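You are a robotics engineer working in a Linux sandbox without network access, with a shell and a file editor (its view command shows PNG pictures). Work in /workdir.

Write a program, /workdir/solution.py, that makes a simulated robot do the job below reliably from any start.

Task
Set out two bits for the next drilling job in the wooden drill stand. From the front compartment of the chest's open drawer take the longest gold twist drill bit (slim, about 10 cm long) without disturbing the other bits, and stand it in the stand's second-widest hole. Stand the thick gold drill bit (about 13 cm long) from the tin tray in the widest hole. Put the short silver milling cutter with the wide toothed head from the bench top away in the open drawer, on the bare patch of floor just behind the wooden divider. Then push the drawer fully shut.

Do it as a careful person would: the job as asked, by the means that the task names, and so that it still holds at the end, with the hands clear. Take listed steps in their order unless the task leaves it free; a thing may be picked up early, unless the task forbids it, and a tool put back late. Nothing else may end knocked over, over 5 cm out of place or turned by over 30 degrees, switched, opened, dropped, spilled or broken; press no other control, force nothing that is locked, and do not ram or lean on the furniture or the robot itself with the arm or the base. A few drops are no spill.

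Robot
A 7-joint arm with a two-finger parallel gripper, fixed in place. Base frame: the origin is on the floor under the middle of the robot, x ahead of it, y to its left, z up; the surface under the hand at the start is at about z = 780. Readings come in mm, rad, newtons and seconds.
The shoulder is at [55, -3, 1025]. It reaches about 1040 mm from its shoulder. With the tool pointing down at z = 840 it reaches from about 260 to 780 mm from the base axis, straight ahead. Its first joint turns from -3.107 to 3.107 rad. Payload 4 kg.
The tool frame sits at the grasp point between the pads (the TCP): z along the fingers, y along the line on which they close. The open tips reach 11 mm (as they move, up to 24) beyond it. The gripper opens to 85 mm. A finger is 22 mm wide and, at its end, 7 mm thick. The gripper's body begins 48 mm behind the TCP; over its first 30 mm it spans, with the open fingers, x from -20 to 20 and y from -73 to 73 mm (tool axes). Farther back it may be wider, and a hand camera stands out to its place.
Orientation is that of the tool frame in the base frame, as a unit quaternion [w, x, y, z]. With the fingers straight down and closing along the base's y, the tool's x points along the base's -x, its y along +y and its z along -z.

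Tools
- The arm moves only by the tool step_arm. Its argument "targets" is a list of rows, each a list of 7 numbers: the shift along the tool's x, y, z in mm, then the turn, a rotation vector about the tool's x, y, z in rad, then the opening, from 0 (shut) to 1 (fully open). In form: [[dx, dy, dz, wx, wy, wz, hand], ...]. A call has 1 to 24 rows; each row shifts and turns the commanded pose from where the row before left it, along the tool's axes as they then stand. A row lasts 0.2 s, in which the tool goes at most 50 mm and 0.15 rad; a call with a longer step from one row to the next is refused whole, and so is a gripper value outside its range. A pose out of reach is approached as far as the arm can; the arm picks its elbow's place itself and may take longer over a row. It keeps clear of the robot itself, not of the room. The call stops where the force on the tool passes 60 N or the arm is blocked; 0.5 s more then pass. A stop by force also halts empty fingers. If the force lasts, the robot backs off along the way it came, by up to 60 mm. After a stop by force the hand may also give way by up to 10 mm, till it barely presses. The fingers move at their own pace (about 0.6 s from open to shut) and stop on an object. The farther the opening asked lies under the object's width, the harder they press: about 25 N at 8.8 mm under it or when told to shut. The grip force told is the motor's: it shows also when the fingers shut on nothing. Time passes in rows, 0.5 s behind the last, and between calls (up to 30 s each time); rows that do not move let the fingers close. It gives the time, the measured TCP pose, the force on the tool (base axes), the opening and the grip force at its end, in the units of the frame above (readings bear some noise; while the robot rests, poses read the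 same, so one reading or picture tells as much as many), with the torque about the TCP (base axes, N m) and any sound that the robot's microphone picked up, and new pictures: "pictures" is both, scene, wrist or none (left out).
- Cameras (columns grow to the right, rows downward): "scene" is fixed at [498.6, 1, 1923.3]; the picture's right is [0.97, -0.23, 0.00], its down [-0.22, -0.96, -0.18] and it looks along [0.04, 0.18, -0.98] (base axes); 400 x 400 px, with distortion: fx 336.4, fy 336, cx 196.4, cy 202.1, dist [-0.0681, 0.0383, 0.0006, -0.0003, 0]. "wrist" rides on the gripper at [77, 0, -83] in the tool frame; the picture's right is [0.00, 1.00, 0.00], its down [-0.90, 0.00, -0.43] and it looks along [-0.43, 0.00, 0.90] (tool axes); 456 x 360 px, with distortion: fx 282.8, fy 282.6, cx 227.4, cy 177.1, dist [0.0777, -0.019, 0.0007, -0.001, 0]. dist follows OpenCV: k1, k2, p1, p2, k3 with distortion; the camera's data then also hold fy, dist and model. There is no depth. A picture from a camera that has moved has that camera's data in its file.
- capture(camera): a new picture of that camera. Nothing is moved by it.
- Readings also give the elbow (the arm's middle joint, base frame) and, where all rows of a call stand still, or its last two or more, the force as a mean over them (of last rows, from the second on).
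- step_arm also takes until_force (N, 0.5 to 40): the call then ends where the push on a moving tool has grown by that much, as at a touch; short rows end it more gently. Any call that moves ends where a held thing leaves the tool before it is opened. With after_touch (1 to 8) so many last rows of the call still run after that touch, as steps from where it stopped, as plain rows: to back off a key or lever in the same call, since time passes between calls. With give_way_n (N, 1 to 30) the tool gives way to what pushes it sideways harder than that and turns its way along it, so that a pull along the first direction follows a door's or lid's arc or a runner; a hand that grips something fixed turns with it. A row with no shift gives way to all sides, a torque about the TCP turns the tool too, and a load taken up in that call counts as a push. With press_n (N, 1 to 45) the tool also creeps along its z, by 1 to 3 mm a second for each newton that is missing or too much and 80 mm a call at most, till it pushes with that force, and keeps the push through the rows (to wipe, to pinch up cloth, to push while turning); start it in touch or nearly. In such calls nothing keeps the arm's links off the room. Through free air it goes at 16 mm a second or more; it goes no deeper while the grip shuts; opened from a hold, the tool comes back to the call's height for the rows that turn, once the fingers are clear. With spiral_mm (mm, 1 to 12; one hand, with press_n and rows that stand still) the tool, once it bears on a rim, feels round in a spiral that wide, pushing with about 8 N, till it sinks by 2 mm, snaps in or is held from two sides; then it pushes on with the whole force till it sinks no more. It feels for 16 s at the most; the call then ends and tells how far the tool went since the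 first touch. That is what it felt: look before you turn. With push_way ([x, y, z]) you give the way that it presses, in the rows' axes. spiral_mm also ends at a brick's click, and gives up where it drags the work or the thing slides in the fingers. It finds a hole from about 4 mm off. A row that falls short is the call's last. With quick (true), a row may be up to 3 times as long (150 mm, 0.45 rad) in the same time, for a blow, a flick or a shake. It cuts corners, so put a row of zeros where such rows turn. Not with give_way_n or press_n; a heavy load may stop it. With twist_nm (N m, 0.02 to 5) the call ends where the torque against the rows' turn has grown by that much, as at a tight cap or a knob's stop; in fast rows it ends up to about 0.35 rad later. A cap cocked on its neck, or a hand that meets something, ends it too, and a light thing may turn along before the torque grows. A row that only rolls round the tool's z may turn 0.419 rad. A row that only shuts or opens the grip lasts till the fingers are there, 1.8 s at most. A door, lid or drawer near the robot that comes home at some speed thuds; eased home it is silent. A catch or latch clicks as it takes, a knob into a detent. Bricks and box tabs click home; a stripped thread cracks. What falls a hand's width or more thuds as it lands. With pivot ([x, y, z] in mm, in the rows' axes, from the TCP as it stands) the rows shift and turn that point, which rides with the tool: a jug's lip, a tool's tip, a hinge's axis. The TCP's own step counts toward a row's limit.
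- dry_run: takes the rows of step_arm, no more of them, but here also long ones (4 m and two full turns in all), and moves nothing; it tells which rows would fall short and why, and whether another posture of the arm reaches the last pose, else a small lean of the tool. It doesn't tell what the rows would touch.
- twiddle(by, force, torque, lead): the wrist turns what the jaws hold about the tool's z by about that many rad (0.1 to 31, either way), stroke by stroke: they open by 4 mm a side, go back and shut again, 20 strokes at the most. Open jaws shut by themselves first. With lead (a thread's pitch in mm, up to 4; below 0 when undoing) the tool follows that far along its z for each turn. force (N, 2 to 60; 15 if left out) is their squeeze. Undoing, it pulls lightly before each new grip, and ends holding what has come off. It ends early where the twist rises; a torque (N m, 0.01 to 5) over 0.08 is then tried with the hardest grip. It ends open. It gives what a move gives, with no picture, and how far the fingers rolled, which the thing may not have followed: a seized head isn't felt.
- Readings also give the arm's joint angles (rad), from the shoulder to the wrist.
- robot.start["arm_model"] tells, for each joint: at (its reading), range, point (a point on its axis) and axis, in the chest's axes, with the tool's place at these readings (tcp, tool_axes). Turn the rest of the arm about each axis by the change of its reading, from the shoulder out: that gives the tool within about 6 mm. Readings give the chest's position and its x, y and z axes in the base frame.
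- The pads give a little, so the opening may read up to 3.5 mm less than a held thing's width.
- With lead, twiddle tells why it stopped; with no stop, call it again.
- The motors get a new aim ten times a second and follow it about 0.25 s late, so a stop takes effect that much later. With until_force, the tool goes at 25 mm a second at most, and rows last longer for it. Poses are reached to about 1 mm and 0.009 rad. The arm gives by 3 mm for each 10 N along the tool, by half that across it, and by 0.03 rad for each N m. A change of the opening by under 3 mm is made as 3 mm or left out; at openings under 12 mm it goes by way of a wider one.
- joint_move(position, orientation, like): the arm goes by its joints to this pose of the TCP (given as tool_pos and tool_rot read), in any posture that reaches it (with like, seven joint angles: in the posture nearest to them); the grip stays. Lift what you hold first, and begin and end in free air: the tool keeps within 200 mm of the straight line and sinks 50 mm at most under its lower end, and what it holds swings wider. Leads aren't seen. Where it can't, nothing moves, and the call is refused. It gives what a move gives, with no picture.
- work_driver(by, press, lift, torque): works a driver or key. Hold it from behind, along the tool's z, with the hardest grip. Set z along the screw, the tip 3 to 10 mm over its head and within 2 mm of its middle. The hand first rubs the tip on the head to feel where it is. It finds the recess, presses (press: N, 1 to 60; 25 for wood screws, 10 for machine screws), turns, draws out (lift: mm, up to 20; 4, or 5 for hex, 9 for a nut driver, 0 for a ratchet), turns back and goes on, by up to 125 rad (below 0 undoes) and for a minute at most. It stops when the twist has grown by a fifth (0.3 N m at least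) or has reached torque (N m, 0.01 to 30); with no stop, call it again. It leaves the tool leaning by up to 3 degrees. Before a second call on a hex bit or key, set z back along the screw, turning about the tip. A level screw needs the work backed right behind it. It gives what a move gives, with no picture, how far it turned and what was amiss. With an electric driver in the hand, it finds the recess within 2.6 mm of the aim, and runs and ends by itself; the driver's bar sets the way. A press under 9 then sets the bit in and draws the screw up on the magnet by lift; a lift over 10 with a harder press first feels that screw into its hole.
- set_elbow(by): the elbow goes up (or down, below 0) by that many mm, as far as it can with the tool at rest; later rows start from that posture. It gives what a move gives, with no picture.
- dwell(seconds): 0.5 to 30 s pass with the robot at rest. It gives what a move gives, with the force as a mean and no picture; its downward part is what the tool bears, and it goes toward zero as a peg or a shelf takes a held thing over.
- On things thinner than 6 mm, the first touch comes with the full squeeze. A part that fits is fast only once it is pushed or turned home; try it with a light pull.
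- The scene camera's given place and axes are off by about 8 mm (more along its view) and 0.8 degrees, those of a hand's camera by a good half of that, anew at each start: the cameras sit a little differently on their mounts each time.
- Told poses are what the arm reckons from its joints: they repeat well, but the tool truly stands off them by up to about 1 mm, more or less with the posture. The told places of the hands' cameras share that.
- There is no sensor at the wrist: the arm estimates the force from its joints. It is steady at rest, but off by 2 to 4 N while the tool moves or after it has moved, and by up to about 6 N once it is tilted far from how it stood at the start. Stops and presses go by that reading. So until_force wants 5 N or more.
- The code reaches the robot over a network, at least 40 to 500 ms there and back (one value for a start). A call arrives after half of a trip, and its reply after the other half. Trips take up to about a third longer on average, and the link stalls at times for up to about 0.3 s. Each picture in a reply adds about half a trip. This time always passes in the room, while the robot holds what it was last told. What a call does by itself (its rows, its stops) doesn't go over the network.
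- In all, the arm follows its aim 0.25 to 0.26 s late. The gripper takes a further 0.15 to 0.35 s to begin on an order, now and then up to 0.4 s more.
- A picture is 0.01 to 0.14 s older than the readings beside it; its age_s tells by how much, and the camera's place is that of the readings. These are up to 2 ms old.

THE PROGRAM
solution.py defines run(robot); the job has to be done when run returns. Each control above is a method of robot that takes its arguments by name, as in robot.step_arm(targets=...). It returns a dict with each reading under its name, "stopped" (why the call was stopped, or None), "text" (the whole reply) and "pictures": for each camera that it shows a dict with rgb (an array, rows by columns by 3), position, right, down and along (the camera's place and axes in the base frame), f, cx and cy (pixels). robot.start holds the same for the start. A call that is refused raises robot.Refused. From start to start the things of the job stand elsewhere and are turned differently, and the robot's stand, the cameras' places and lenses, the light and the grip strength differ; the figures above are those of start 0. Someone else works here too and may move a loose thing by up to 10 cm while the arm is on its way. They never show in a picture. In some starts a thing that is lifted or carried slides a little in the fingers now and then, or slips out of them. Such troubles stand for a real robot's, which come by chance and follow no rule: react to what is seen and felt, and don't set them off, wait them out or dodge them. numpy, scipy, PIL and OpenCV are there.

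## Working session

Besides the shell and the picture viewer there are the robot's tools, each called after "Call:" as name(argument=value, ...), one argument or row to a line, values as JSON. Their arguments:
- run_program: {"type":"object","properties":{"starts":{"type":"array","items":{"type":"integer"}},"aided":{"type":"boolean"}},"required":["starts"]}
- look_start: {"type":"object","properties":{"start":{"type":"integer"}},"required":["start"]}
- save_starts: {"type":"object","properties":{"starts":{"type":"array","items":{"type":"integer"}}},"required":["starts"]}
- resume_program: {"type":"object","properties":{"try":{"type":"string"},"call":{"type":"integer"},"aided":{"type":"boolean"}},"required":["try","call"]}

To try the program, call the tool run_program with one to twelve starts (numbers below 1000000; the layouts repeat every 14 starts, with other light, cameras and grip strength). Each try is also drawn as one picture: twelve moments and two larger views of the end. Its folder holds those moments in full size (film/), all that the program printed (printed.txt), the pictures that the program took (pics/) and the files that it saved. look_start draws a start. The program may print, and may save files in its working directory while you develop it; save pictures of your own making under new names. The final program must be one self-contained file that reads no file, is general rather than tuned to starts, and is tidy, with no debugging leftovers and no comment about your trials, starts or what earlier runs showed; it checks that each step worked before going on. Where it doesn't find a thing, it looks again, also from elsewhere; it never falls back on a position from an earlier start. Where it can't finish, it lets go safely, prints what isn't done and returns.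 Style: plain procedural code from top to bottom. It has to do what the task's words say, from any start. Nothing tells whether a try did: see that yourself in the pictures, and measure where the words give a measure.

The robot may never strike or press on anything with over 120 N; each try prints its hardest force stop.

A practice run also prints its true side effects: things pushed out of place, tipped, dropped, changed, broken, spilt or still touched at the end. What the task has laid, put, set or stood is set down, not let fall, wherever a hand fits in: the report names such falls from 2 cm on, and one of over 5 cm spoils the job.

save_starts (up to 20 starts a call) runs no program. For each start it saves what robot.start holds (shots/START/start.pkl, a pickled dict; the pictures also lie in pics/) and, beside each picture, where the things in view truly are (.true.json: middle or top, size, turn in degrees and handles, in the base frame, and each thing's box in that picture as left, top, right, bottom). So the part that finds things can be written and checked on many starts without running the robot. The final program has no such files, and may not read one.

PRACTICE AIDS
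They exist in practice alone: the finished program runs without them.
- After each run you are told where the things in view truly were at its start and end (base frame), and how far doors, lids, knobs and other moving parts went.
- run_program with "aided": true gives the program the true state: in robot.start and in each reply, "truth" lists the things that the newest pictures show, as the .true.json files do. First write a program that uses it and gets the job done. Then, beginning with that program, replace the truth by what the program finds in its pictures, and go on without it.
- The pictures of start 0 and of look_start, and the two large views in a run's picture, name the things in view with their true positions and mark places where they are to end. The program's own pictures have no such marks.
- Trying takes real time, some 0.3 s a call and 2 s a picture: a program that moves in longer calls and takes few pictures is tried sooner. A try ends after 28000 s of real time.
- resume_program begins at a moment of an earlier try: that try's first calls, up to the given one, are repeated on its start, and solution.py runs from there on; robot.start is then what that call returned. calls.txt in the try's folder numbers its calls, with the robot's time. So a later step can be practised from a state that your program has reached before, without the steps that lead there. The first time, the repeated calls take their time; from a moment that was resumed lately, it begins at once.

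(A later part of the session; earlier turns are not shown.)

```bash
cd /workdir/dev && cat p2_see.py p3_find.py
```

```text
# ---------------------------------------------------------------- pictures

def look():
    """A picture from the hand camera at rest, as logarithms of its colours, with the hand's pose."""
    return view_of(note(W.robot.step_arm(targets=still_rows(3), pictures="wrist"))["pictures"]["wrist"])


def view_of(picture):
    colours = np.log(picture["rgb"].astype(np.float32) + 12)
    return Record(colours=colours, origin=W.position, axes=W.rot, opening=W.opening, held=W.held)


def camera_of(view):
    """Place and axes of the camera, with the correction for how it sits on its mount."""
    axes = CAMERA_AXES @ Rotation.from_rotvec(np.radians(W.mount[3:])).as_matrix()
    return to_base(view, CAMERA_PLACE + W.mount[:3]), view.axes @ axes


def project(view, points):
    """Pixels (column, row) of points; those far outside the field of view land off the picture."""
    place, axes = camera_of(view)
    local = (points - place) @ axes
    depth = np.maximum(local[..., 2], 0.7 * np.hypot(local[..., 0], local[..., 1]) + 1e-6)
    x, y = local[..., 0] / depth, local[..., 1] / depth
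    k1, k2, p1, p2, k3 = W.lens["dist"]
    r = x * x + y * y
    gain = 1 + r * (k1 + r * (k2 + r * k3))
    return np.stack([W.lens["cx"] + W.lens["f"] * (x * gain + 2 * p1 * x * y + p2 * (r + 2 * x * x)),
                     W.lens["cy"] + W.lens["fy"] * (y * gain + 2 * p2 * x * y + p1 * (r + 2 * y * y))], -1)


def sample(image, pixels):
    flat = pixels.reshape(-1, 2)[:, ::-1].T
    layers = [map_coordinates(layer, flat, order=1, mode="nearest") for layer in np.atleast_3d(image).transpose(2, 0, 1)]
    return np.stack(layers, -1).reshape(pixels.shape[:-1] + image.shape[2:])


def free_of_hand(view, pixels):
    """Whether the pixels lie in the picture and show neither the hand nor what it holds."""
    half, reach, parts = view.opening / 2, tip_reach(view.opening), []
    for s in (-1, 1):
        finger = ((half - 1, reach + 1), (half + 8, reach + 1), (half + 15, reach - 8), (half + 15, -15), (half - 1, -15))
        link = ((half + 2, reach - 36), (half + 20, reach - 36), (20, -70), (72, -70))
        parts += [[(x, s * y, z) for x in (-wide, wide) for y, z in outline] for wide, outline in ((12, finger), (17, link))]
    if view.held is not None:
        ends = view.held.butt + np.outer((0, view.held.kind.length + 10), view.held.along)
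        parts.append([end + (0, s * (view.held.kind.girth + 1), 0) for end in ends for s in (-1, 1)])
    mask = np.ones(view.colours.shape[:2], np.uint8)
    for part in parts:
        cv2.fillConvexPoly(mask, cv2.convexHull(project(view, to_base(view, part)).astype(np.int32)), 0)
    mask[:2] = mask[-2:] = mask[:, :2] = mask[:, -2:] = 0
    return sample(mask, pixels) > 0


def edge_marks(view, points, outward, reach, polarity=0):
    """Seek the edges that lie at the points, within so many pixels across them.

    outward holds, per point, the edge's tangent and a direction across it. With polarity 1 the
    picture has to get brighter that way; with 0 any change of colour counts.
    Gives the pixels of the edges, their normals and their strengths.
    """
    pixels = project(view, points)
    tangent = unit(project(view, points + 0.1 * outward[:, 0]) - pixels)
    normal = tangent[:, ::-1] * [1, -1]
    normal *= np.sign(((project(view, points + 0.1 * outward[:, 1]) - pixels) * normal).sum(1))[:, None]
    offsets = np.arange(-reach, reach + 0.01, 0.125)
    line = pixels[:, None] + offsets[:, None] * normal[:, None]
    smooth = np.exp(gaussian_filter(view.colours, (0.7, 0.7, 0)))
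    beyond, before = sample(smooth, line + 0.8 * normal[:, None]), sample(smooth, line - 0.8 * normal[:, None])
    change = (beyond - before) / (beyond + before).mean(1, keepdims=True)
    strength = polarity * change.mean(-1) if polarity else np.linalg.norm(change, axis=-1) / np.sqrt(3)
    best = gaussian_filter(strength, (0, 2), mode="nearest").argmax(1)
    inside = (best > 0) & (best < len(offsets) - 1)
    return pixels + offsets[best, None] * normal, normal, strength[np.arange(len(best)), best] * inside


def fit_edges(model, values, reaches, spread):
    """Adjust the values so that the model's edges lie on those in the pictures.

    model(values) lists (view, points, outward, polarity); spread tells how far each value may stray.
    Gives the values and the share of the edge points that agree.
    """
    first = values = np.array(values, float)
    for reach in reaches:
        marks = [edge_marks(*edge[:3], reach, edge[3]) for edge in model(values)]
        weight = np.minimum(np.concatenate([strength for _, _, strength in marks]).clip(0) / 0.05, 1)

        def misfit(trial):
            across = [((project(view, points) - found) * normal).sum(1)
                      for (view, points, _, _), (found, normal, _) in zip(model(trial), marks)]
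            return np.r_[np.concatenate(across) * weight / (0.12 * reach), (trial - first) / spread]

        result = least_squares(misfit, values, loss="soft_l1", max_nfev=30)
        values = result.x
    return values, np.mean((weight > 0.4) & (np.abs(result.fun[:len(weight)]) * 0.12 * reach < 0.8))


def circle(centre, radius, across, along, angles):
    """Edge points of a circle in the plane of two directions, with their tangents and outward directions."""
    c, s = np.cos(np.radians(angles))[:, None], np.sin(np.radians(angles))[:, None]
    outward = c * across + s * along
    return centre + radius * outward, np.stack([c * along - s * across, outward], 1)


def line(start, end, across, count):
    """Edge points of a straight line, with their tangents and a direction across it."""
    start, end = np.array(start, float), np.array(end, float)
    return np.linspace(start, end, count), np.tile([unit(end - start), across], (count, 1, 1))


def placed(frame, edges):
    """Edges given in a frame, as one edge in the base frame."""
    points, outward = (np.concatenate(part) for part in zip(*edges))
    return to_base(frame, points), outward @ frame.axes.T


def in_sight(view, points):
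    """Whether the points show in the picture, hidden neither by the hand nor by the chest."""
    seen = free_of_hand(view, project(view, points))
    bottom = [] if W.drawer is None else [(W.drawer, (0, -130, -PANEL_HEIGHT), (600, 130, FLOOR - 2))]
    for frame, low, high in chest_boxes(hollow=True) + bottom:
        eye = to_local(frame, camera_of(view)[0])
        way = to_local(frame, points) - eye + 1e-9
        near, far = (np.array(low) - eye) / way, (np.array(high) - eye) / way
        enter, leave = np.minimum(near, far).max(-1), np.maximum(near, far).min(-1)
        seen &= (enter > leave) | (enter > 0.99) | (leave < 0)
    return seen


def top_view(view, frame, xs, ys, z):
    """The picture as it lies on a plane of the frame, a row per y, and where it is of use."""
    x, y = np.meshgrid(xs, ys)
    points = to_base(frame, np.stack([x, y, 0 * x + z], -1))
    return sample(view.colours, project(view, points)), in_sight(view, points)


def brightness(colours):
    return colours.mean(-1)


def warmth(colours):
    return colours[..., 0] - colours[..., 2]


def goldness(colours, most=0.9):
    """High for gold, but not for orange wood, red paint or green plastic."""
    return np.minimum(warmth(colours), 4 * colours[..., 1] - 2 * colours[..., 0] - 2 * colours[..., 2]).clip(-0.2, most)


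def search(view, feature, pattern, centre, span, step, headings=range(0, 360, 3), size=90):
    """Seek a pattern in the level plane through the centre, up to span from it.

    pattern(mean) rates a place by the means of the feature in boxes (x from, x to, y from, y to)
    that reach up to size from it. Gives the best place as a frame, with its score.
    """
    border, half = int(size / step) + 1, int(span / step)
    grid = np.arange(-half - border, half + border + 1) * step
    colours, usable = top_view(view, Record(origin=centre, axes=BASE.axes), grid, grid, 0.0)
    best = Record(score=-np.inf)
    if usable.sum() < 20:
        return best
    image = feature(colours)
    image = np.where(usable, image - np.median(image[usable]), 0).astype(np.float32)
    for heading in headings:
        rotation = cv2.getRotationMatrix2D((half + border,) * 2, float(heading), 1.0)
        sums = cv2.integral(cv2.warpAffine(image, rotation, image.shape), sdepth=cv2.CV_32F)

        def mean(*box):
            left, right, low, high = (border + int(np.floor(side / step + 1.0)) for side in box)
            corner = lambda row, column: sums[row:row + 2 * half + 1, column:column + 2 * half + 1]
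            total = corner(high, right) - corner(low, right) - corner(high, left) + corner(low, left)
            return total / max((right - left) * (high - low), 1)

        _, score, _, place = cv2.minMaxLoc(pattern(mean))
        if score > best.score:
            axes = turn(UP, heading)
            best = Record(score=score, origin=centre + axes[:, :2] @ (np.array(place) - half) * step, axes=axes)
    return best


def weakest(*cues):
    """Rates by the weakest of the cues, and a little by the others."""
    return 0.7 * np.minimum.reduce(cues) + 0.3 * sum(cues) / len(cues)

# ---------------------------------------------------------------- finding things

def finger_edges(opening):
    """The outline of the open fingertips as the camera sees it, in the tool frame."""
    edges = []
    for s in (-1, 1):
        y = s * opening / 2
        edges += [line((-11, y, -20), (-11, y, 4), (-1, 0, 0), 14), line((-5, y, 11), (5, y, 11), (0, 0, 1), 8),
                  line((9.95, y + 1.5 * s, 9.1), (9.95, y + 5 * s, 9.1), (0.82, 0, 0.58), 5)]
    return placed(BASE, edges)


def find_camera(views):
    """Find where the camera sits from the open fingers. Gives a view that shows just them."""
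    fingers = Record(colours=np.mean([view.colours for view in views], 0), origin=BASE.origin, axes=BASE.axes)
    points, outward = finger_edges(views[0].opening)
    W.mount = np.zeros(6)
    shifts = np.mgrid[-9:9.1:0.75, -9:9.1:0.75, -9:9.1:0.75].reshape(3, -1).T
    grey = fingers.colours.mean(-1)
    beyond, before = (sample(grey, project(fingers, points + side * outward[:, 1] - shifts[:, None])) for side in (0.9, -0.9))
    W.mount[:3] = shifts[np.clip(beyond - before, -0.2, 0.5).mean(1).argmax()]

    def model(mount):
        W.mount = mount
        return [(fingers, points, outward, 1)]

    W.mount, _ = fit_edges(model, W.mount, (3, 2), np.array([5, 5, 5, 0.1, 0.1, 0.1]))
    return fingers


def stand_pattern(mean):
    """A pale block with its widest holes at the front end."""
    top = [mean(x, x + 46, y, y + 13) for x in (-70, -23, 24) for y in (-21, 8)]
    wood = np.minimum.reduce(top)
    around = [mean(-70, 70, 29, 50), mean(-70, 70, -50, -29), mean(79, 89, -22, 22), mean(-89, -79, -22, 22)]
    holes = [mean(x - r, x + r, -r, r) for x, r in ((60, 3.5), (30, 3), (0, 2.5))]
    return weakest(wood, 2 * wood - around[0] - around[1], 2 * wood - around[2] - around[3], wood - sum(holes) / 3) \
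        + 0.1 * (wood - holes[0]) - 0.1 * sum(around) / 4


def bit_pattern(mean, kind):
    """Gold flutes of the bit's length and width, and a shank that is not gold."""
    r, first, last = kind.radius, kind.collar - kind.length / 2, kind.length / 2
    beside = lambda a, b: (mean(a, b, r + 1, r + 4) + mean(a, b, -r - 4, -r - 1)) / 2
    marks = np.linspace(first, last - 5, 5)
    ridges = [mean(a, b, -r, r) - beside(a, b) for a, b in zip(marks, marks[1:])]
    flanks = [mean(first, last - 5, *band) - beside(first, last - 5) for band in ((0.55 * r, r), (-r, -0.55 * r))]
    step = mean(first, first + 10, -r, r) - mean(first - 12, first, -r, r)
    return weakest(*ridges, 1.4 * flanks[0], 1.4 * flanks[1], step) + 0.2 * step


def cutter_pattern(mean):
    """A shiny shank, a thin neck and a wide head."""
    shank = [2 * mean(a, b, -5, 5) - mean(a, b, 7, 12) - mean(a, b, -12, -7) for a, b in ((-33, -11), (-11, 11))]
    ears = [mean(25, 33, *side) - (mean(14, 22, *side) + mean(36, 42, *side)) / 2 for side in ((4, 10), (-10, -4))]
    ends = [mean(-33, -25, -5, 5) - mean(-43, -35, -5, 5), 2 * mean(25, 33, -9, 9) - mean(25, 33, 12, 18) - mean(25, 33, -18, -12)]
    return weakest(shank[0] / 2, shank[1] / 2, *ears, ends[0], ends[1] / 2)


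def drawer_pattern(mean):
    """The bright upper edges of the front panel and of the side walls."""
    cues = []
    for s in (-1, 1):
        half, rim, outside = sorted((0, 115 * s)), sorted((121 * s, 129 * s)), sorted((132 * s, 140 * s))
        top = mean(1, 21, *half)
        cues += [top - mean(-9, -1, *half), top - mean(24, 34, *half), mean(5, 120, *rim) - mean(5, 120, *outside)]
    return weakest(*(np.minimum(cue, 0.4) for cue in cues))


def fit_frame(frame, edges, views, reaches):
    """Shift and turn a level frame till its edges lie on those in the views. Gives it, with the share that agrees."""
    def moved(values):
        return Record(origin=frame.origin + [values[0], values[1], 0], axes=turn(UP, values[2]) @ frame.axes)

    def model(values):
        points, outward = placed(moved(values), edges)
        return [(view, points[seen], outward[seen], 0) for view, seen in shown if seen.any()]

    shown = [(view, in_sight(view, placed(frame, edges)[0] + UP)) for view in views]
    if sum(seen.sum() for _, seen in shown) < 12:
        return frame, 0.0
    values, share = fit_edges(model, np.zeros(3), reaches, np.array([8, 8, 4]))
    return moved(values), share


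def drawer_edges():
    edges = [line((x, -112, z), (x, 112, z), (1, 0, 0), 20) for x, z in ((0, 0), (INNER_FRONT, RIM))]
    for y in (-PANEL_HALF_WIDTH, -INNER_HALF_WIDTH, INNER_HALF_WIDTH, PANEL_HALF_WIDTH):
        edges.append(line((30, y, RIM), (150, y, RIM), (0, 1, 0), 14))
    return edges


def stand_edges():
    """The outline of the stand's top and of its empty holes."""
    x, y = STAND_LENGTH / 2, STAND_WIDTH / 2
    edges = [line((8 - x, s * y, 0), (x - 8, s * y, 0), (0, s, 0), 12) for s in (-1, 1)]
    edges += [line((s * x, 6 - y, 0), (s * x, y - 6, 0), (s, 0, 0), 6) for s in (-1, 1)]
    for hole, radius in enumerate(HOLE_RADII):
        if hole not in W.standing:
            edges.append(circle(hole_place(hole), radius, BASE.axes[0], BASE.axes[1], np.arange(0, 360, 30)))
    return edges


def measure_out(views):
    """How far the drawer stands out: where the lower edge of the drawer above crosses it."""
    xs, changes = np.arange(100, 300, 0.5), []
    x, y = np.meshgrid(xs, np.arange(-60, 61, 4.0))
    for view in views:
        colours = sample(view.colours, project(view, to_base(W.drawer, np.stack([x, y, 0 * x + 6], -1))))
        changes.append(np.linalg.norm(colours[:, 8:] - colours[:, :-8], axis=-1))
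    edge = np.percentile(np.concatenate(changes), 25, axis=0)
    if edge.max() < 0.3:
        raise Failed("the front of the chest is not to be seen")
    return xs[4 + edge.argmax()]


def fit_bit(bit, views):
    """Lay the outline of a bit's gold part on the pictures. Gives its frame; its height takes two of them."""
    kind = bit.kind
    stations = np.linspace(kind.collar + 3, kind.length - 9, 24) - kind.length / 2
    golden = [Record(**{**vars(view), "colours": -goldness(view.colours)[..., None]}) for view in views]

    def moved(values):
        axes = bit.axes @ turn(UP, values[3]) @ turn([0, 1, 0], values[4])
        return Record(kind=kind, origin=to_base(bit, values[:3]), axes=axes)

    def outlines(values):
        frame, edges = moved(values), []
        along = frame.axes[:, 0]
        for view in golden:
            side = unit(np.cross(along, camera_of(view)[0] - frame.origin))
            ends = frame.origin + stations[[0, -1], None] * along
            parts = [line(*(ends + s * values[5] * side), s * side, len(stations)) for s in (-1, 1)]
            collar = frame.origin + (kind.collar - kind.length / 2) * along + 0.9 * kind.radius * np.cross(side, along)
            parts.append(line(collar - 0.4 * kind.radius * side, collar + 0.4 * kind.radius * side, -along, 5))
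            edges.append((view, *placed(BASE, parts), 1))
        return edges

    def model(values):
        return [(view, points[seen], outward[seen], 1) for (view, points, outward, _), seen in zip(outlines(values), shown) if seen.any()]

    first = [0, 0, 0, 0, 0, kind.radius]
    shown = [in_sight(view, points) for view, points, _, _ in outlines(first)]
    if sum(seen.sum() for seen in shown) < 16:
        return bit
    spread = np.array([4, 4, 8, 5, 8, 1]) if len(views) > 1 else np.array([4, 4, 0.01, 5, 0.01, 1])
    values, share = fit_edges(model, first, (6, 4, 3), spread)
    DEBUG('fit', len(views), values, share)
    return moved(values)


def shank_contrast(view, kind, frame):
    """How plainly a shank shows behind the gold part of a bit in this frame."""
    collar = kind.collar - kind.length / 2
    colours, _ = top_view(view, frame, np.arange(collar - 21, collar - 3), np.arange(-kind.radius - 3, kind.radius + 3.1, 0.5), 0.0)
    across = np.median(brightness(colours), axis=1)
    return np.abs(np.diff(gaussian_filter(across, 1))).sum()


def gold_width(view, kind, frame):
    """How wide the gold part of a bit in this frame is."""
    xs = np.arange(kind.collar + 4, kind.length - 20) - kind.length / 2
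    colours, _ = top_view(view, frame, xs, np.arange(-kind.radius - 6, kind.radius + 6.1, 0.25), 0.0)
    yellow = (np.exp(colours) @ [1, 1, -2]).mean(1)
    return 0.25 * np.sum(yellow > (yellow.max() + np.percentile(yellow, 20)) / 2)


def painted_out(view, kind, frame):
    """The view with a grey stroke over the thing in this frame."""
    ends = project(view, to_base(frame, [(s * kind.length / 2, 0, 0) for s in (-1, 1)]))
    thickness = int(np.linalg.norm(ends[1] - ends[0]) * 9 / kind.length) + 1
    colours = cv2.line(view.colours.copy(), *ends.astype(int).tolist(), [float(view.colours.mean())] * 3, thickness)
    return Record(**{**vars(view), "colours": colours})


def match(kind, view, centre, span, step, headings=range(0, 360, 3)):
    """The frame in the level plane through the centre that best fits a thing of this kind, with its score."""
    feature, pattern = (brightness, cutter_pattern) if kind is CUTTER else (goldness, lambda mean: bit_pattern(mean, kind))
    return Record(kind=kind, **vars(search(view, feature, pattern, centre, span, step, headings)))


def recognise(kind, view, centre, span, step=1.0):
    """The frame of the thing of this kind in the level plane through the centre, or None."""
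    for _ in range(3):
        found = match(kind, view, centre, span, step)
        DEBUG('recognise', kind.name, round(found.score, 2), getattr(found, 'origin', None))
        if found.score < kind.least_score:
            break
        if kind is CUTTER:
            return found
        blur = max(np.linalg.norm(found.origin - camera_of(view)[0]) - 280, 0) / 200
        DEBUG('   width', gold_width(view, kind, found))
        if kind.gold_widths[0] < gold_width(view, kind, found) < kind.gold_widths[1] + blur:
            # The gold part looks alike from both ends, so the shank decides.
            headings = heading_of(found.axes[:, 0]) + np.array([177, 180, 183])
            other = match(kind, view, to_base(found, (kind.collar - 2, 0, 0)), 10, step, headings)
            DEBUG('   shank', [(round(f.score, 2), round(float(shank_contrast(view, kind, f)), 2)) for f in (found, other)])
            return max(found, other, key=lambda frame: frame.score + 0.15 * shank_contrast(view, kind, frame))
        view = painted_out(view, kind, found)
    return None


def bare_floor(view):
    """A map of the drawer's floor, a row per mm across it, that tells where it is bare."""
    colours, usable = top_view(view, W.drawer, DEPTHS, ACROSS, FLOOR + 3)
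    grey = brightness(colours)
    return usable & (gaussian_filter(np.abs(gaussian_filter(grey, 1) - gaussian_filter(grey, 4)), 1.5) < 0.04)


def find_patch(view):
    """Where to lay the cutter on the bare floor behind the divider, in the drawer's frame; None if there is no such floor."""
    bare = bare_floor(view)
    room = distance_transform_edt(np.pad(bare, 1))[1:-1, 1:-1]
    row, column = np.unravel_index(room.argmax(), room.shape)
    front = column - np.argmin(bare[row, column::-1])
    wood = np.median(warmth(top_view(view, W.drawer, DEPTHS[front] - np.arange(20), ACROSS, FLOOR + 19)[0]), axis=0)
    right, left = row - np.argmin(bare[row::-1, column]), row + np.argmin(bare[row:, column])
    DEBUG('patch', DEPTHS[front], ACROSS[right], ACROSS[left], room.max(), wood.max() - wood.min())
    if room.max() < 20 or left - right < CUTTER.length or wood.max() - wood.min() < 0.15:
        return None
    # A little towards the drawer's middle, where the hand has more room.
    return np.array([DEPTHS[front] + 29, 0.85 * (ACROSS[left] + ACROSS[right]) / 2, FLOOR])


def covered_length(view):
    """Over how many mm across the drawer something lies on the patch."""
    patch = bare_floor(view)[np.ix_(np.abs(ACROSS - W.patch[1]) < 40, np.abs(DEPTHS - W.patch[0]) < 25)]
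    return np.sum(patch.mean(1) < 0.8)


def hold_of(kind, tilt, slide=0.0, deeper=0.0):
    """How a thing lies in the hand, with its tip tilted so many degrees towards the wrist."""
    along = turn([0, 1, 0], tilt)[:, 0]
    crossing = np.array([0, 0, tip_reach(2 * kind.radius) - kind.depth - deeper])
    return Record(kind=kind, tilt=tilt, slide=slide, along=along, butt=crossing - (kind.grip_at - slide) * along)


def gold_rows(view):
    """The rows of the picture in which the gold part of the held bit begins and ends."""
    kind, rows = W.held.kind, np.arange(5, 350)
    axis = W.held.butt + np.linspace(kind.length + 30, -20, 30)[:, None] * W.held.along
    middle, flank = (project(view, to_base(view, axis + (0, y, 0))) for y in (0, kind.radius))
    centre, half = np.interp(rows, middle[:, 1], middle[:, 0]), np.interp(rows, middle[:, 1], flank[:, 0] - middle[:, 0])
    gold = gaussian_filter(goldness(view.colours, 1.3), 0.8)

    def band(first, last):
        columns = centre[:, None] + half[:, None] * np.linspace(first, last, 9)
        return sample(gold, np.stack(np.broadcast_arrays(columns, rows[:, None]), -1))

    background = np.maximum(np.maximum(band(1.4, 2).mean(1), band(-2, -1.4).mean(1)) + 0.15, np.median(gold) + 0.33)
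    total = np.cumsum(np.clip(np.percentile(band(-0.7, 0.7), 70, axis=1) - background, -0.25, 0.25))
    gain = total - np.minimum.accumulate(total)
    if gain.max() < 8:
        raise Failed("the bit in the hand is not to be made out")
    return rows[gain.argmax()] + 0.5, rows[total[:gain.argmax()].argmin()] + 0.5


def mark_rows(held):
    """The rows in which the camera sees the collar (where the gold begins), the tip and the butt of a held bit."""
    kind, facing = held.kind, np.cross(held.along, [0, -1, 0])
    marks = ((kind.collar, kind.radius), (kind.point, 0.0), (0.0, kind.radius - BUTT_ROUNDING))
    return project(BASE, np.array([held.butt + up * held.along + out * facing for up, out in marks]))[:, 1]


def fit_hold(rows, drop=None):
    """How the bit lies in the hand, from the rows of its marks, and how badly these agree.

    The row of its butt and how far that hangs below the TCP, where they are known, make it exact.
    """
    def misfit(values):
        held = hold_of(W.held.kind, *values)
        turned = (held.tilt - W.held.tilt) / 2
        errors = [*((mark_rows(held)[:len(rows)] - rows) / [1.5, 2.0, 0.3][:len(rows)]), turned / np.hypot(1, turned / 1.5), values[2] / 1.5]
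        return errors if drop is None else errors + [(-(W.rot @ held.butt)[2] - drop) / 0.3]

    result = least_squares(misfit, [W.held.tilt, W.held.slide, 0.0])
    DEBUG('hold', np.array(rows), result.x, result.fun)
    held = hold_of(W.held.kind, *result.x)
    if abs(held.tilt - W.held.tilt) < 5.5:  # so small a turn is likelier an error of the camera
        held.tilt = W.held.tilt
    return held, np.linalg.norm(result.fun)


def butt_row(view, expected):
    """The row, near the expected one, in which the butt of the held bit ends against the pale stand."""
    rows = expected + np.arange(-18, 18.1, 0.25)
    columns = project(BASE, W.held.butt)[0] + np.arange(-2, 2.1)
    grey = sample(np.exp(view.colours).mean(-1), np.stack(np.broadcast_arrays(columns, rows[:, None]), -1)).mean(1)
    rise = gaussian_filter(grey, 4, order=1) / grey.mean()
    DEBUG('butt', rows[rise.argmax()] - expected, rise.max() * 100)
    if rise.max() < 0.006:
        raise Failed("the butt of the bit is not to be made out")
    return rows[rise.argmax()] + 0.2


def measure_hole(view, hole, centre):
    """Where the hole that is expected at the centre truly lies."""
    r = HOLE_RADII[hole]

    def model(values):
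        points, outward = circle(np.r_[values[:2], centre[2]], values[2], BASE.axes[0], BASE.axes[1], np.arange(0, 360, 15))
        return [(view, points, outward, 1)]

    values, share = fit_edges(model, [*centre[:2], r], (5, 3, 1.5), np.array([4, 4, 0.5]))
    DEBUG('hole', values[:2] - centre[:2], round(values[2], 2), round(share, 2))
    if share < 0.6 or abs(values[2] - r) > 0.45:
        raise Failed("the hole is not where it was expected")
    return np.r_[values[:2], centre[2]]


def stands(view, kind, hole):
    """Whether the picture shows the gold of the bit upright over the hole."""
    heights = np.linspace(max(kind.collar - HOLE_DEPTH, 0) + 8, kind.length - HOLE_DEPTH - 6, 20)
    points = hole + heights[:, None, None] * UP + np.arange(-3, 3.1)[:, None] * view.axes[:, 1]
    gold = goldness(view.colours)
    seen = in_sight(view, points[:, 3])
    golden = sample(gold, project(view, points)).max(1) > np.median(gold) + 0.4
    DEBUG('stands', seen.sum(), golden[seen].mean())
    return seen.sum() >= 5 and golden[seen].mean() > 0.75
```

```bash
cd /workdir/dev && cat p4_job.py
```

```text
# ---------------------------------------------------------------- looking round

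def go_to(poses):
    """Go to the best of these poses in free air; the earlier ones are preferred."""
    plans = [Record(poses=[pose], cost=0.3 * i) for i, pose in enumerate(poses)]
    travel(choose(plans, W.opening, W.held).joints)


def aimed(point, distance, rot, aside=0.0):
    """The pose in which the camera has the point at this distance, above the fingers in its picture."""
    return point - rot @ (CAMERA_PLACE + distance * turn([0, 1, 0], -13)[:, 2] + [0, aside, 0]), rot


def bench_view(y):
    """A picture of the bench from high above."""
    go_to([(np.array([380.0, y, z]), attitude(0, 35)) for z in (1330.0, 1270.0, 1210.0)])
    return look()


def drawer_view(x, y, z, lean):
    go_to([(to_base(W.drawer, (x - back, y, z + back)), W.drawer.axes @ attitude(0, lean)) for back in (0, 20, 40)])
    return look()


def low_view(x, y):
    """A picture of the bench round that place."""
    go_to([aimed(np.array([x, y, BENCH]), distance, attitude(0, lean)) for distance in (340, 380, 450) for lean in (22, 30, 15)])
    return look()


def tour(stops):
    """Yield a picture per stop (a function that takes one, and its arguments), save where the arm has no room."""
    for take_view, *arguments in stops:
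        try:
            yield take_view(*arguments)
        except NoRoom:
            continue


def survey():
    """Look over the bench; find how the camera sits, and the drawer. Gives the pictures."""
    first = postures(np.array([380.0, 150.0, 1330.0]), attitude(0, 35))[0]
    if not (jump(first) or jump((W.joints + first) / 2) and jump(first)):
        travel(first)
    views = [bench_view(y) for y in (-80, 150, 380)]
    find_camera(views)
    for more in (265, 35, 495, -195, None):
        found = max((search(view, brightness, drawer_pattern, np.array([520, view.origin[1], PANEL_TOP]), 200, 1.5, range(-16, 17), 145)
                     for view in views), key=lambda frame: frame.score)
        drawer, share = fit_frame(found, drawer_edges(), views, (4, 2))
        DEBUG('drawer', round(found.score, 2), drawer.origin, round(share, 2), W.mount)
        if found.score > 0.15 and share > 0.5:
            break
        if more is None:
            raise Failed("the open drawer is not to be found")
        views.append(bench_view(more))
    W.drawer = Record(origin=drawer.origin, axes=drawer.axes, out=160.0)
    inside = [drawer_view(25, 70, 130, 45), drawer_view(35, -50, 105, 42)]
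    drawer, _ = fit_frame(drawer, drawer_edges(), inside, (6, 3, 2))
    W.drawer = Record(origin=drawer.origin, axes=drawer.axes, out=160.0)
    W.drawer.out = measure_out(inside)
    DEBUG('drawer', W.drawer.origin, heading_of(W.drawer.axes[:, 0]), W.drawer.out)
    return views, inside


def spot_stand(view, centre, span, step):
    """Seek the stand in a picture and note where it is. Tells whether it was found."""
    found = search(view, brightness, stand_pattern, np.r_[centre[:2], BENCH + STAND_HEIGHT], span, step)
    if found.score < 0.25:
        return False
    stand, share = fit_frame(found, stand_edges(), [view], (4, 2, 1.5))
    DEBUG('stand', round(found.score, 2), stand.origin, round(heading_of(stand.axes[:, 0]), 1), round(share, 2))
    if share > 0.7:
        W.stand = stand
    return share > 0.7


def seek_stand(views):
    """Find the stand in the pictures at hand, or else in new ones."""
    fresh = tour((bench_view, y) for y in (380, 490, 265, 150, -80, -300))
    if not any(spot_stand(view, np.array([450, view.origin[1]]), 350, 2.5) for view in itertools.chain(views, fresh)):
        raise Failed("the drill stand is not to be found")


def seek_patch(views):
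    """Find the bare patch in the drawer in the pictures at hand, or else in new ones."""
    fresh = tour((drawer_view, 70, y, 70, 32) for y in (-30, 30))
    for view in itertools.chain(views, fresh):
        W.patch = find_patch(view)
        if W.patch is not None:
            return
    raise Failed("there is no bare patch behind the divider")


def spot(kind, view):
    """Seek the thing in a picture: in the drawer if the camera is close above that, else on the bench."""
    x, y, z = to_local(W.drawer, view.origin)
    if x > -20 and abs(y) < 100 and z < 180:
        return recognise(kind, view, to_base(W.drawer, (110, 0, FLOOR + 10)), 140)
    step = 2.0 if view.origin[2] > BENCH + 400 else 1.25
    return recognise(kind, view, np.array([view.origin[0] + 60, view.origin[1], BENCH + kind.radius + 2]), 180 * step, step)


def fresh_views(kind, near):
    """New pictures of the bench and of the drawer's inside, those of the nearest places first."""
    front, middle = W.drawer.origin[:2]
    places = [(-70, -60), (-70, 180), (-70, -280), (-70, 400), (110, -320), (110, 320)] + ([] if kind is CUTTER else [(80, 0)])
    places.sort(key=lambda place: np.linalg.norm(place - to_local(W.drawer, near)[:2]))
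    close = [(low_view, front + x, middle + y) if y else (drawer_view, 65, 0, 60, 28) for x, y in places]
    return tour(close + [(bench_view, middle + y) for y in (0, -300, 300)] + close[:2])


def sightings(kind, views, near):
    """The places where the thing seems to lie: in the pictures at hand, then in new ones."""
    return filter(None, (spot(kind, view) for view in itertools.chain(views, fresh_views(kind, near))))


# ---------------------------------------------------------------- taking and laying down

def in_drawer(point):
    return point[2] > W.drawer.origin[2] + FLOOR - 20


def approach(thing, style):
    """Poses from free air down to the one in which the fingers hold the thing where it lies.

    The style tells how the hand stands, and how it shifts and leans back on its way up.
    """
    point = to_base(thing, (thing.kind.grip_at - thing.kind.length / 2, 0, 0))
    heading, poses = heading_of(thing.axes[:, 0]) + style.about, []
    for height in (165, 110, 65, 25, 0):
        share = max(height - 25, 0) / 140
        rot = attitude(heading, style.lean + share * style.unlean, style.side)
        poses.append((point + height * UP + share * style.shift - (tip_reach(2 * thing.kind.radius) - thing.kind.depth) * rot[:, 2], rot))
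    return poses


def approaches(thing, stances):
    """Plans to reach the thing in the stances (about, lean, side, cost)."""
    if not in_drawer(thing.origin):
        ways = itertools.product((0, -40, -80), (0,), (0,))
    elif to_local(W.drawer, thing.origin)[0] > W.drawer.out - 100:
        ways = itertools.product((-40, -70, -100), (0, -30, 30), (0, 10, 20))
    else:
        ways = itertools.product((0, -25, 25), (0, -30, 30), (0, 10, 20))
    ways = [(W.drawer.axes @ (x, y, 0), unlean) for x, y, unlean in ways]
    styles = [Record(about=about, lean=lean, side=side, shift=shift, unlean=unlean, cost=cost + 0.01 * np.abs(shift).sum() + 0.03 * unlean)
              for about, lean, side, cost in stances for shift, unlean in ways]
    return [Record(poses=approach(thing, style), cost=style.cost, style=style) for style in styles]


def hold_in(thing, style):
    """How the thing will lie in the hand when it is taken in this style."""
    held = hold_of(thing.kind, np.degrees(np.arcsin(thing.axes[2, 0])) * (-1 if style.about else 1) - style.lean)
    if style.about:
        held.butt, held.along = held.butt + 2 * thing.kind.grip_at * held.along, -held.along
    return held


def plan_taking(thing):
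    if thing.kind is CUTTER:
        stances = [(about, lean, side, 0.3 * abs(lean) + 0.3 * abs(side))
                   for about in (0, 180) for lean in (0, -6, -12, -20) for side in (0, -6, 6, -12, 12)]
    else:  # the camera goes to the tip, and the hand leans that way, so that it later sees past the butt
        stances = [(0, lean, side, 0.3 * abs(lean + 10) + 0.5 * abs(side)) for lean in (-10, -5, -16) for side in (0, -10, 10)]
    plans = approaches(thing, stances)
    return choose(plans, thing.kind.jaws, hold_in(thing, plans[0].style))


def side_views(pose, reach):
    """Pictures from both sides of the pose, as far from it as there is room."""
    views = []
    for s in (-1, 1):
        for distance in np.arange(reach, -1, -10):
            aside = (pose[0] + s * distance * pose[1][:, 1], pose[1])
            if hand_clearance(*between([pose, aside]), W.opening, None, True) > 12 and follow(W.joints, [aside]) is not None:
                glide(*aside)
                views.append(look())
                break
    glide(*pose)
    return views


def lower(position, rot, force=6.0, speed=20.0):
    """Go gently to the pose. Tells whether a touch ended the move."""
    return move(position, rot, speed, until_force=force)


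def holding(kind):
    return W.hand == 0 and 2 * kind.radius - 3.5 < W.opening < 2 * kind.radius + 1.5


def come_over(thing):
    """Go over the thing and find it again from there. Gives its frame and the style in which to take it."""
    for _ in range(4):
        plan = plan_taking(thing)
        DEBUG('plan', vars(plan.style), round(plan.room), plan.joints)
        travel(plan.joints)
        seen = recognise(thing.kind, look(), thing.origin, 130)
        if seen is None:
            raise Failed(f"the {thing.kind.name} is not where it seemed to be")
        if np.linalg.norm(seen.origin - thing.origin) < 10 and seen.axes[:, 0] @ thing.axes[:, 0] > 0.985:
            return seen, plan.style
        thing = seen
    raise Failed(f"the {thing.kind.name} keeps moving")


def last_look(thing):
    """With the fingers just above the thing, see that it still lies there, and exactly where."""
    kind, view = thing.kind, look()
    seen = match(kind, view, thing.origin, 12, 0.6, heading_of(thing.axes[:, 0]) + np.arange(-12, 13, 2))
    DEBUG('last look', seen.score, to_local(thing, seen.origin), heading_of(thing.axes.T @ seen.axes[:, 0]))
    if seen.score < kind.least_score / 2 or abs(to_local(thing, seen.origin)[1]) > 5:
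        raise Failed(f"the {kind.name} has been moved")
    return thing if kind is CUTTER else fit_bit(thing, [view])


def take(thing):
    """Look closely at the thing, grip it and lift it out into free air."""
    kind = thing.kind
    set_opening(kind.jaws)
    thing, style = come_over(thing)
    W.way_out = approach(thing, style)
    if kind is not CUTTER:
        thing = fit_bit(thing, side_views(W.way_out[0], 80))
        W.way_out = approach(thing, style)
    glide_through(W.way_out[1:4], 100)
    thing = last_look(thing)
    TRUE(thing)
    W.way_out = approach(thing, style)
    position, rot = W.way_out[-1]
    glide(position + 12 * UP, rot, 60)
    if lower(position - (0 if in_drawer(position) else 7) * UP, rot):
        DEBUG('touched', W.position - position)
        glide(W.position + 0.7 * UP, rot)
    set_opening(0)
    DEBUG('grip', W.position - position, W.opening)
    if not holding(kind):
        set_opening(kind.jaws)
        raise Failed(f"the fingers missed the {kind.name}")
    W.held, W.source = hold_in(thing, style), thing
    leave()
    if not holding(kind):
        raise Failed(f"the {kind.name} slipped out")


def leave():
    """Go back up the way that led down."""
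    higher = [pose for pose in W.way_out[::-1] if pose[0][2] > W.position[2] + 8]
    if higher:
        glide(*higher[0], 50)
        glide_through(higher, 120)
    W.way_out = []


def plan_laying(places):
    about, plans = 180 if W.held.along[0] < 0 else 0, []
    for place in places:
        plans += approaches(place, [(about, -W.held.tilt, side, 0.15 * abs(side) + place.cost) for side in (0, -13, 13, -17, 17, -21, 21)])
    return choose(plans, 2 * W.held.kind.radius + 7, W.held)


def lay(places):
    """Set the held thing down in one of these frames, let go and leave."""
    kind, plan = W.held.kind, plan_laying(places)
    DEBUG('lay', vars(plan.style), round(plan.room), plan.joints, heading_of(plan.poses[-1][1][:, 0]))
    travel(plan.joints)
    W.way_out = plan.poses
    glide_through(plan.poses[1:4], 100)
    position, rot = plan.poses[-1]
    if not lower(position - 8 * UP, rot) or not holding(kind):
        raise Failed(f"the {kind.name} did not come down as expected")
    DEBUG('laid', W.position - position)
    glide(W.position + 0.7 * UP)
    set_opening(2 * kind.radius + 7)
    W.held = None
    leave()


# ---------------------------------------------------------------- standing a bit in its hole

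def upright(heading, butt, lean=0.0):
    """The pose that holds the bit upright with its butt at that point, or leans it so many degrees to the left."""
    rot = turn(level(heading), -lean) @ attitude(heading, 90 - W.held.tilt)
    return butt - rot @ W.held.butt, rot


def butt_now():
    return W.position + W.rot @ W.held.butt


def rest_spot(heading):
    """From the hole to a plain spot of the stand's top beside it, on the side of the hand."""
    across = W.stand.axes[:, 1]
    return -14 * across * (1 if across @ level(heading) > 0 else -1)


def plan_standing():
    """From where the hand comes to the hole, and to which side it leans the bit to set it in."""
    hole, plans = to_base(W.stand, hole_place(W.held.kind.hole)), []
    for heading, lean in itertools.product(range(-120, 160, 5), (-ENTRY_LEAN, ENTRY_LEAN)):
        ahead, spot = level(heading), hole + rest_spot(heading)
        before = (hole + 110 * UP, hole + 20 * UP + 14 * ahead, 2 * hole - spot + 20 * UP - 10 * ahead, spot, hole + 15 * UP)
        after = (hole, hole - HOLE_DEPTH * UP, hole - 20 * UP - 45 * ahead, hole + 40 * UP - 55 * ahead)
        poses = [upright(heading, butt) for butt in before] + [upright(heading, hole, lean)] + [upright(heading, butt) for butt in after]
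        plans.append(Record(poses=poses, cost=0.2 * max(abs(heading) - 30, 0), heading=heading, lean=lean))
    return choose(plans, 2 * W.held.kind.radius + 3)


def view_stand():
    """Look at the stand from near where the hand is to work, and at the bit in the hand."""
    heading = plan_standing().heading
    go_to([aimed(W.stand.origin, 320, attitude(heading + veer, lean), aside)
           for lean in (50, 40, 30) for veer in (0, -20, 20) for aside in (-100, 100)])
    view = look()
    W.held, _ = fit_hold(gold_rows(view))
    return spot_stand(view, W.stand.origin, 130, 1.5)


def hover(heading, point, row):
    """A picture with the upright bit a little above the stand, in which a point of its top shows in that row."""
    poses = [upright(heading, point + 20 * UP + ahead * level(heading)) for ahead in range(-30, 36)]
    glide(*min(poses, key=lambda pose: abs(project(Record(origin=pose[0], axes=pose[1]), point)[1] - row)), 100)
    return look()


def sight_hole(heading, hole):
    """Find the hole, which is expected at this place, past the butt of the bit."""
    return measure_hole(hover(heading, hole, max(339, mark_rows(W.held)[2] + 14)), W.held.kind.hole, hole)


def feel_hold(heading, hole):
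    """Find exactly where the butt of the bit is: see it against the stand's top, then set it on that."""
    collar, tip, butt = mark_rows(W.held)
    spot = hole + rest_spot(heading)
    view = hover(heading, 2 * hole - spot, butt + 2)
    seen_collar, seen_tip = gold_rows(view)
    seen_butt = butt_row(view, butt + seen_collar - collar)
    glide(*upright(heading, spot + 15 * UP))
    if not lower(*upright(heading, spot - 12 * UP), speed=10):
        raise Failed("the bit did not meet the stand")
    # Wood behind the tip can pass for gold, so the tip's earlier row gets its chance too.
    fits = [fit_hold([seen_collar, row, seen_butt], W.position[2] - hole[2]) for row in (seen_tip, tip)]
    held, misfit = min(fits, key=lambda fit: fit[1])
    glide(W.position + 10 * UP, speed=40)
    if misfit > 4:
        raise Failed("the bit has shifted in the fingers")
    W.held = held


def enter_hole(heading, lean, hole):
    """Dip the edge of the leaning bit's butt into the hole, hook the rim and straighten it. Tells whether it is in."""
    kind, way = W.held.kind, np.sign(lean) * level(heading + 90)
    start = hole - 0.46 * kind.radius * way
    for _ in range(4):  # the joints stick a little: come down again till the butt is on its line
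        glide_through([upright(heading, start + height * UP, lean) for height in (10, 4)], 30)
        if np.linalg.norm((butt_now() - start)[:2]) < 0.5:
            break
    DEBUG('over', _, butt_now() - start)
    lower(W.position - 6 * UP, W.rot, 5, 10)
    start, play = butt_now(), HOLE_RADII[kind.hole] - kind.radius
    steps = ((2.7, 0.2, lean), (3.4, -1.3, lean), (3.9, -2.5, lean / 2), (4.2, -4.5, 0))
    move_through([upright(heading, start + (on + play) * way + up * UP, slant) for on, up, slant in steps], 10, until_force=10)
    DEBUG('entered', start - hole, butt_now() - hole, W.stopped)
    return butt_now()[2] < hole[2] - 2.5


def sink(heading, top):
    """Lower the bit to the bottom of its hole, rocking it where it binds. Gives how deep it is."""
    rocked = 0.0
    for rock in (0.0, 1.5, -1.5, 3.5, -3.5, 0.0):
        pivot = butt_now() + (top - butt_now()[2]) / 2 * UP
        swing = turn(level(heading + 90), rock - rocked)
        if rock != rocked:
            move(pivot + swing @ (W.position - pivot), swing @ W.rot)
        rocked = rock
        lower(W.position - (butt_now()[2] - top + HOLE_DEPTH + 4) * UP, W.rot, 7, 15)
        DEBUG('depth', rock, top - butt_now()[2], W.force)
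        if top - butt_now()[2] > HOLE_DEPTH - 3:
            break
    return top - butt_now()[2]


def stand_bit(kind):
    """Stand the held bit in its hole, let go and see that it stands."""
    if not view_stand():
        seek_stand([])
        if not view_stand():
            raise Failed("the drill stand is not to be made out")
    plan = plan_standing()
    DEBUG('standing', plan.heading, plan.lean, round(plan.room), plan.joints)
    heading, ahead = plan.heading, level(plan.heading)
    travel(plan.joints)
    W.way_out = plan.poses[:2]
    hole = sight_hole(heading, to_base(W.stand, hole_place(kind.hole)))
    feel_hold(heading, hole)
    for shift in (0.0, 1.2, -1.2):
        hole = sight_hole(heading, hole)
        if enter_hole(heading, plan.lean, hole + shift * ahead):
            break
        glide(W.position + 12 * UP, speed=30)
    else:
        raise Failed("the bit does not find its hole")
    sink(heading, hole[2])
    hole = np.r_[butt_now()[:2], hole[2]]
    set_opening(2 * kind.radius + 5.5)
    W.held, W.standing[kind.hole] = None, kind.length - HOLE_DEPTH
    here, rot = W.position, W.rot
    glide(here - 45 * ahead + 10 * UP, rot, 60)
    view = look()
    glide_through([(here - 55 * ahead + 70 * UP, rot), (here - 55 * ahead + 110 * UP, rot)], 120)
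    W.way_out = []
    if not stands(view, kind, hole):
        raise Failed("the bit does not stand in its hole")


# ---------------------------------------------------------------- the cutter and the drawer

def put_away(kind):
    """Lay the held cutter on the bare patch behind the divider."""
    patch = to_base(W.drawer, W.patch + 8 * UP)
    lay([Record(kind=kind, origin=patch, axes=W.drawer.axes @ turn(UP, heading + veer), cost=0.1 * abs(veer))
         for heading in (90, -90) for veer in (0, -25, 25)])
    view = drawer_view(70, 0, 70, 32)
    DEBUG('covered', covered_length(view))
    if covered_length(view) < 40:
        raise Failed("the cutter does not lie on the patch")


def pushing(depth, heading):
    """The pose in which the edge of the shut fingertips is where the panel is when pushed in by so much.

    The hand leans farther back as it nears the chest, to keep clear of the handle above.
    """
    rot = W.drawer.axes @ attitude(heading, 42 + 20 * max(depth, 0) / W.drawer.out)
    return to_base(W.drawer, (depth, 0, -20)) - rot @ (FINGER_HALF_WIDTH, 0, tip_reach(0)), rot


def pushed_in():
    return to_local(W.drawer, W.position + W.rot @ (FINGER_HALF_WIDTH, 0, tip_reach(0)))[0]


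def shut_drawer():
    """Push the drawer home with the shut fingers on its panel, above the handle."""
    set_opening(0)
    out = W.drawer.out
    plan = choose([Record(poses=[pushing(depth, heading) for depth in (-55, -20)], heading=heading, cost=0.2 * abs(heading + 15))
                   for heading in (-15, 0, -30, 15)], 0.0)
    DEBUG('push', plan.heading, plan.room, plan.joints)
    travel(plan.joints)
    glide(*plan.poses[1], 60)
    for depth, speed, force in ((out - 16, 25, 40), (out + 15, 4, 25), (out + 20, 8, 40)):
        stopped = lower(*pushing(depth, plan.heading), force, speed)
        DEBUG('pushed', depth, stopped, pushed_in(), W.force, W.joints)
        shut = stopped and pushed_in() > out - 11
        if shut:
            break
    glide(*pushing(pushed_in() - 70, plan.heading), 60)
    if not shut:
        raise Failed("the drawer does not go fully in")


# ---------------------------------------------------------------- the job

def recover():
    """After a step has failed, go back into free air. Tells whether the hand has lost what it held."""
    lost = False
    if W.held is not None:
        set_opening(0)
        lost = not holding(W.held.kind)
    if lost:
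        W.held = None
    leave()
    return lost


def fetch_and_place(kind, place, views, near):
    """Find the thing, take it and put it in its place; after a mishap, go on from how things then are."""
    seen = sightings(kind, views, near)
    for _ in range(9):
        thing = W.held or next(seen, None)
        if thing is None:
            raise Failed(f"the {kind.name} is not to be found")
        try:
            if W.held is None:
                take(thing)
            return place(kind)
        except Failed as failure:
            print(f"Trying again: {failure}.")
            where = W.position
            if recover():
                seen = sightings(kind, [], where)
    raise Failed(f"no try with the {kind.name} worked")


def let_go():
    """Put back what the hand still holds."""
    try:
        recover()
        if W.held is not None:
            lay([Record(**vars(W.source), cost=0.0)])
    except Failed as failure:
        print(f"The hand could not get clear: {failure}.")


def run(robot):
    W.robot, W.arm, W.lens = robot, arm_model(robot.start), robot.start["pictures"]["wrist"]
    W.offset, W.mount, W.hand = np.zeros(3), np.zeros(6), 1.0
    W.held = W.drawer = W.stand = None
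    W.standing, W.way_out = {3: 57.0, 4: 46.0}, []
    note(robot.start)
    undone = ["stand the slim bit", "stand the thick bit", "put the cutter away", "shut the drawer"]
    try:
        bench_views, drawer_views = survey()
        seek_stand(bench_views[::-1])
        seek_patch(drawer_views[::-1])
        for kind, place, views, near in ((SLIM, stand_bit, drawer_views, (80, 0, 0)), (THICK, stand_bit, bench_views, (100, -300, 0)),
                                         (CUTTER, put_away, [], (-100, -50, 0))):
            fetch_and_place(kind, place, views, to_base(W.drawer, near))
            undone.pop(0)
        shut_drawer()
        print("Done.")
    except Failed as failure:
        let_go()
        print(f"Stopped because {failure}. Not done: {', '.join(undone)}.")
```

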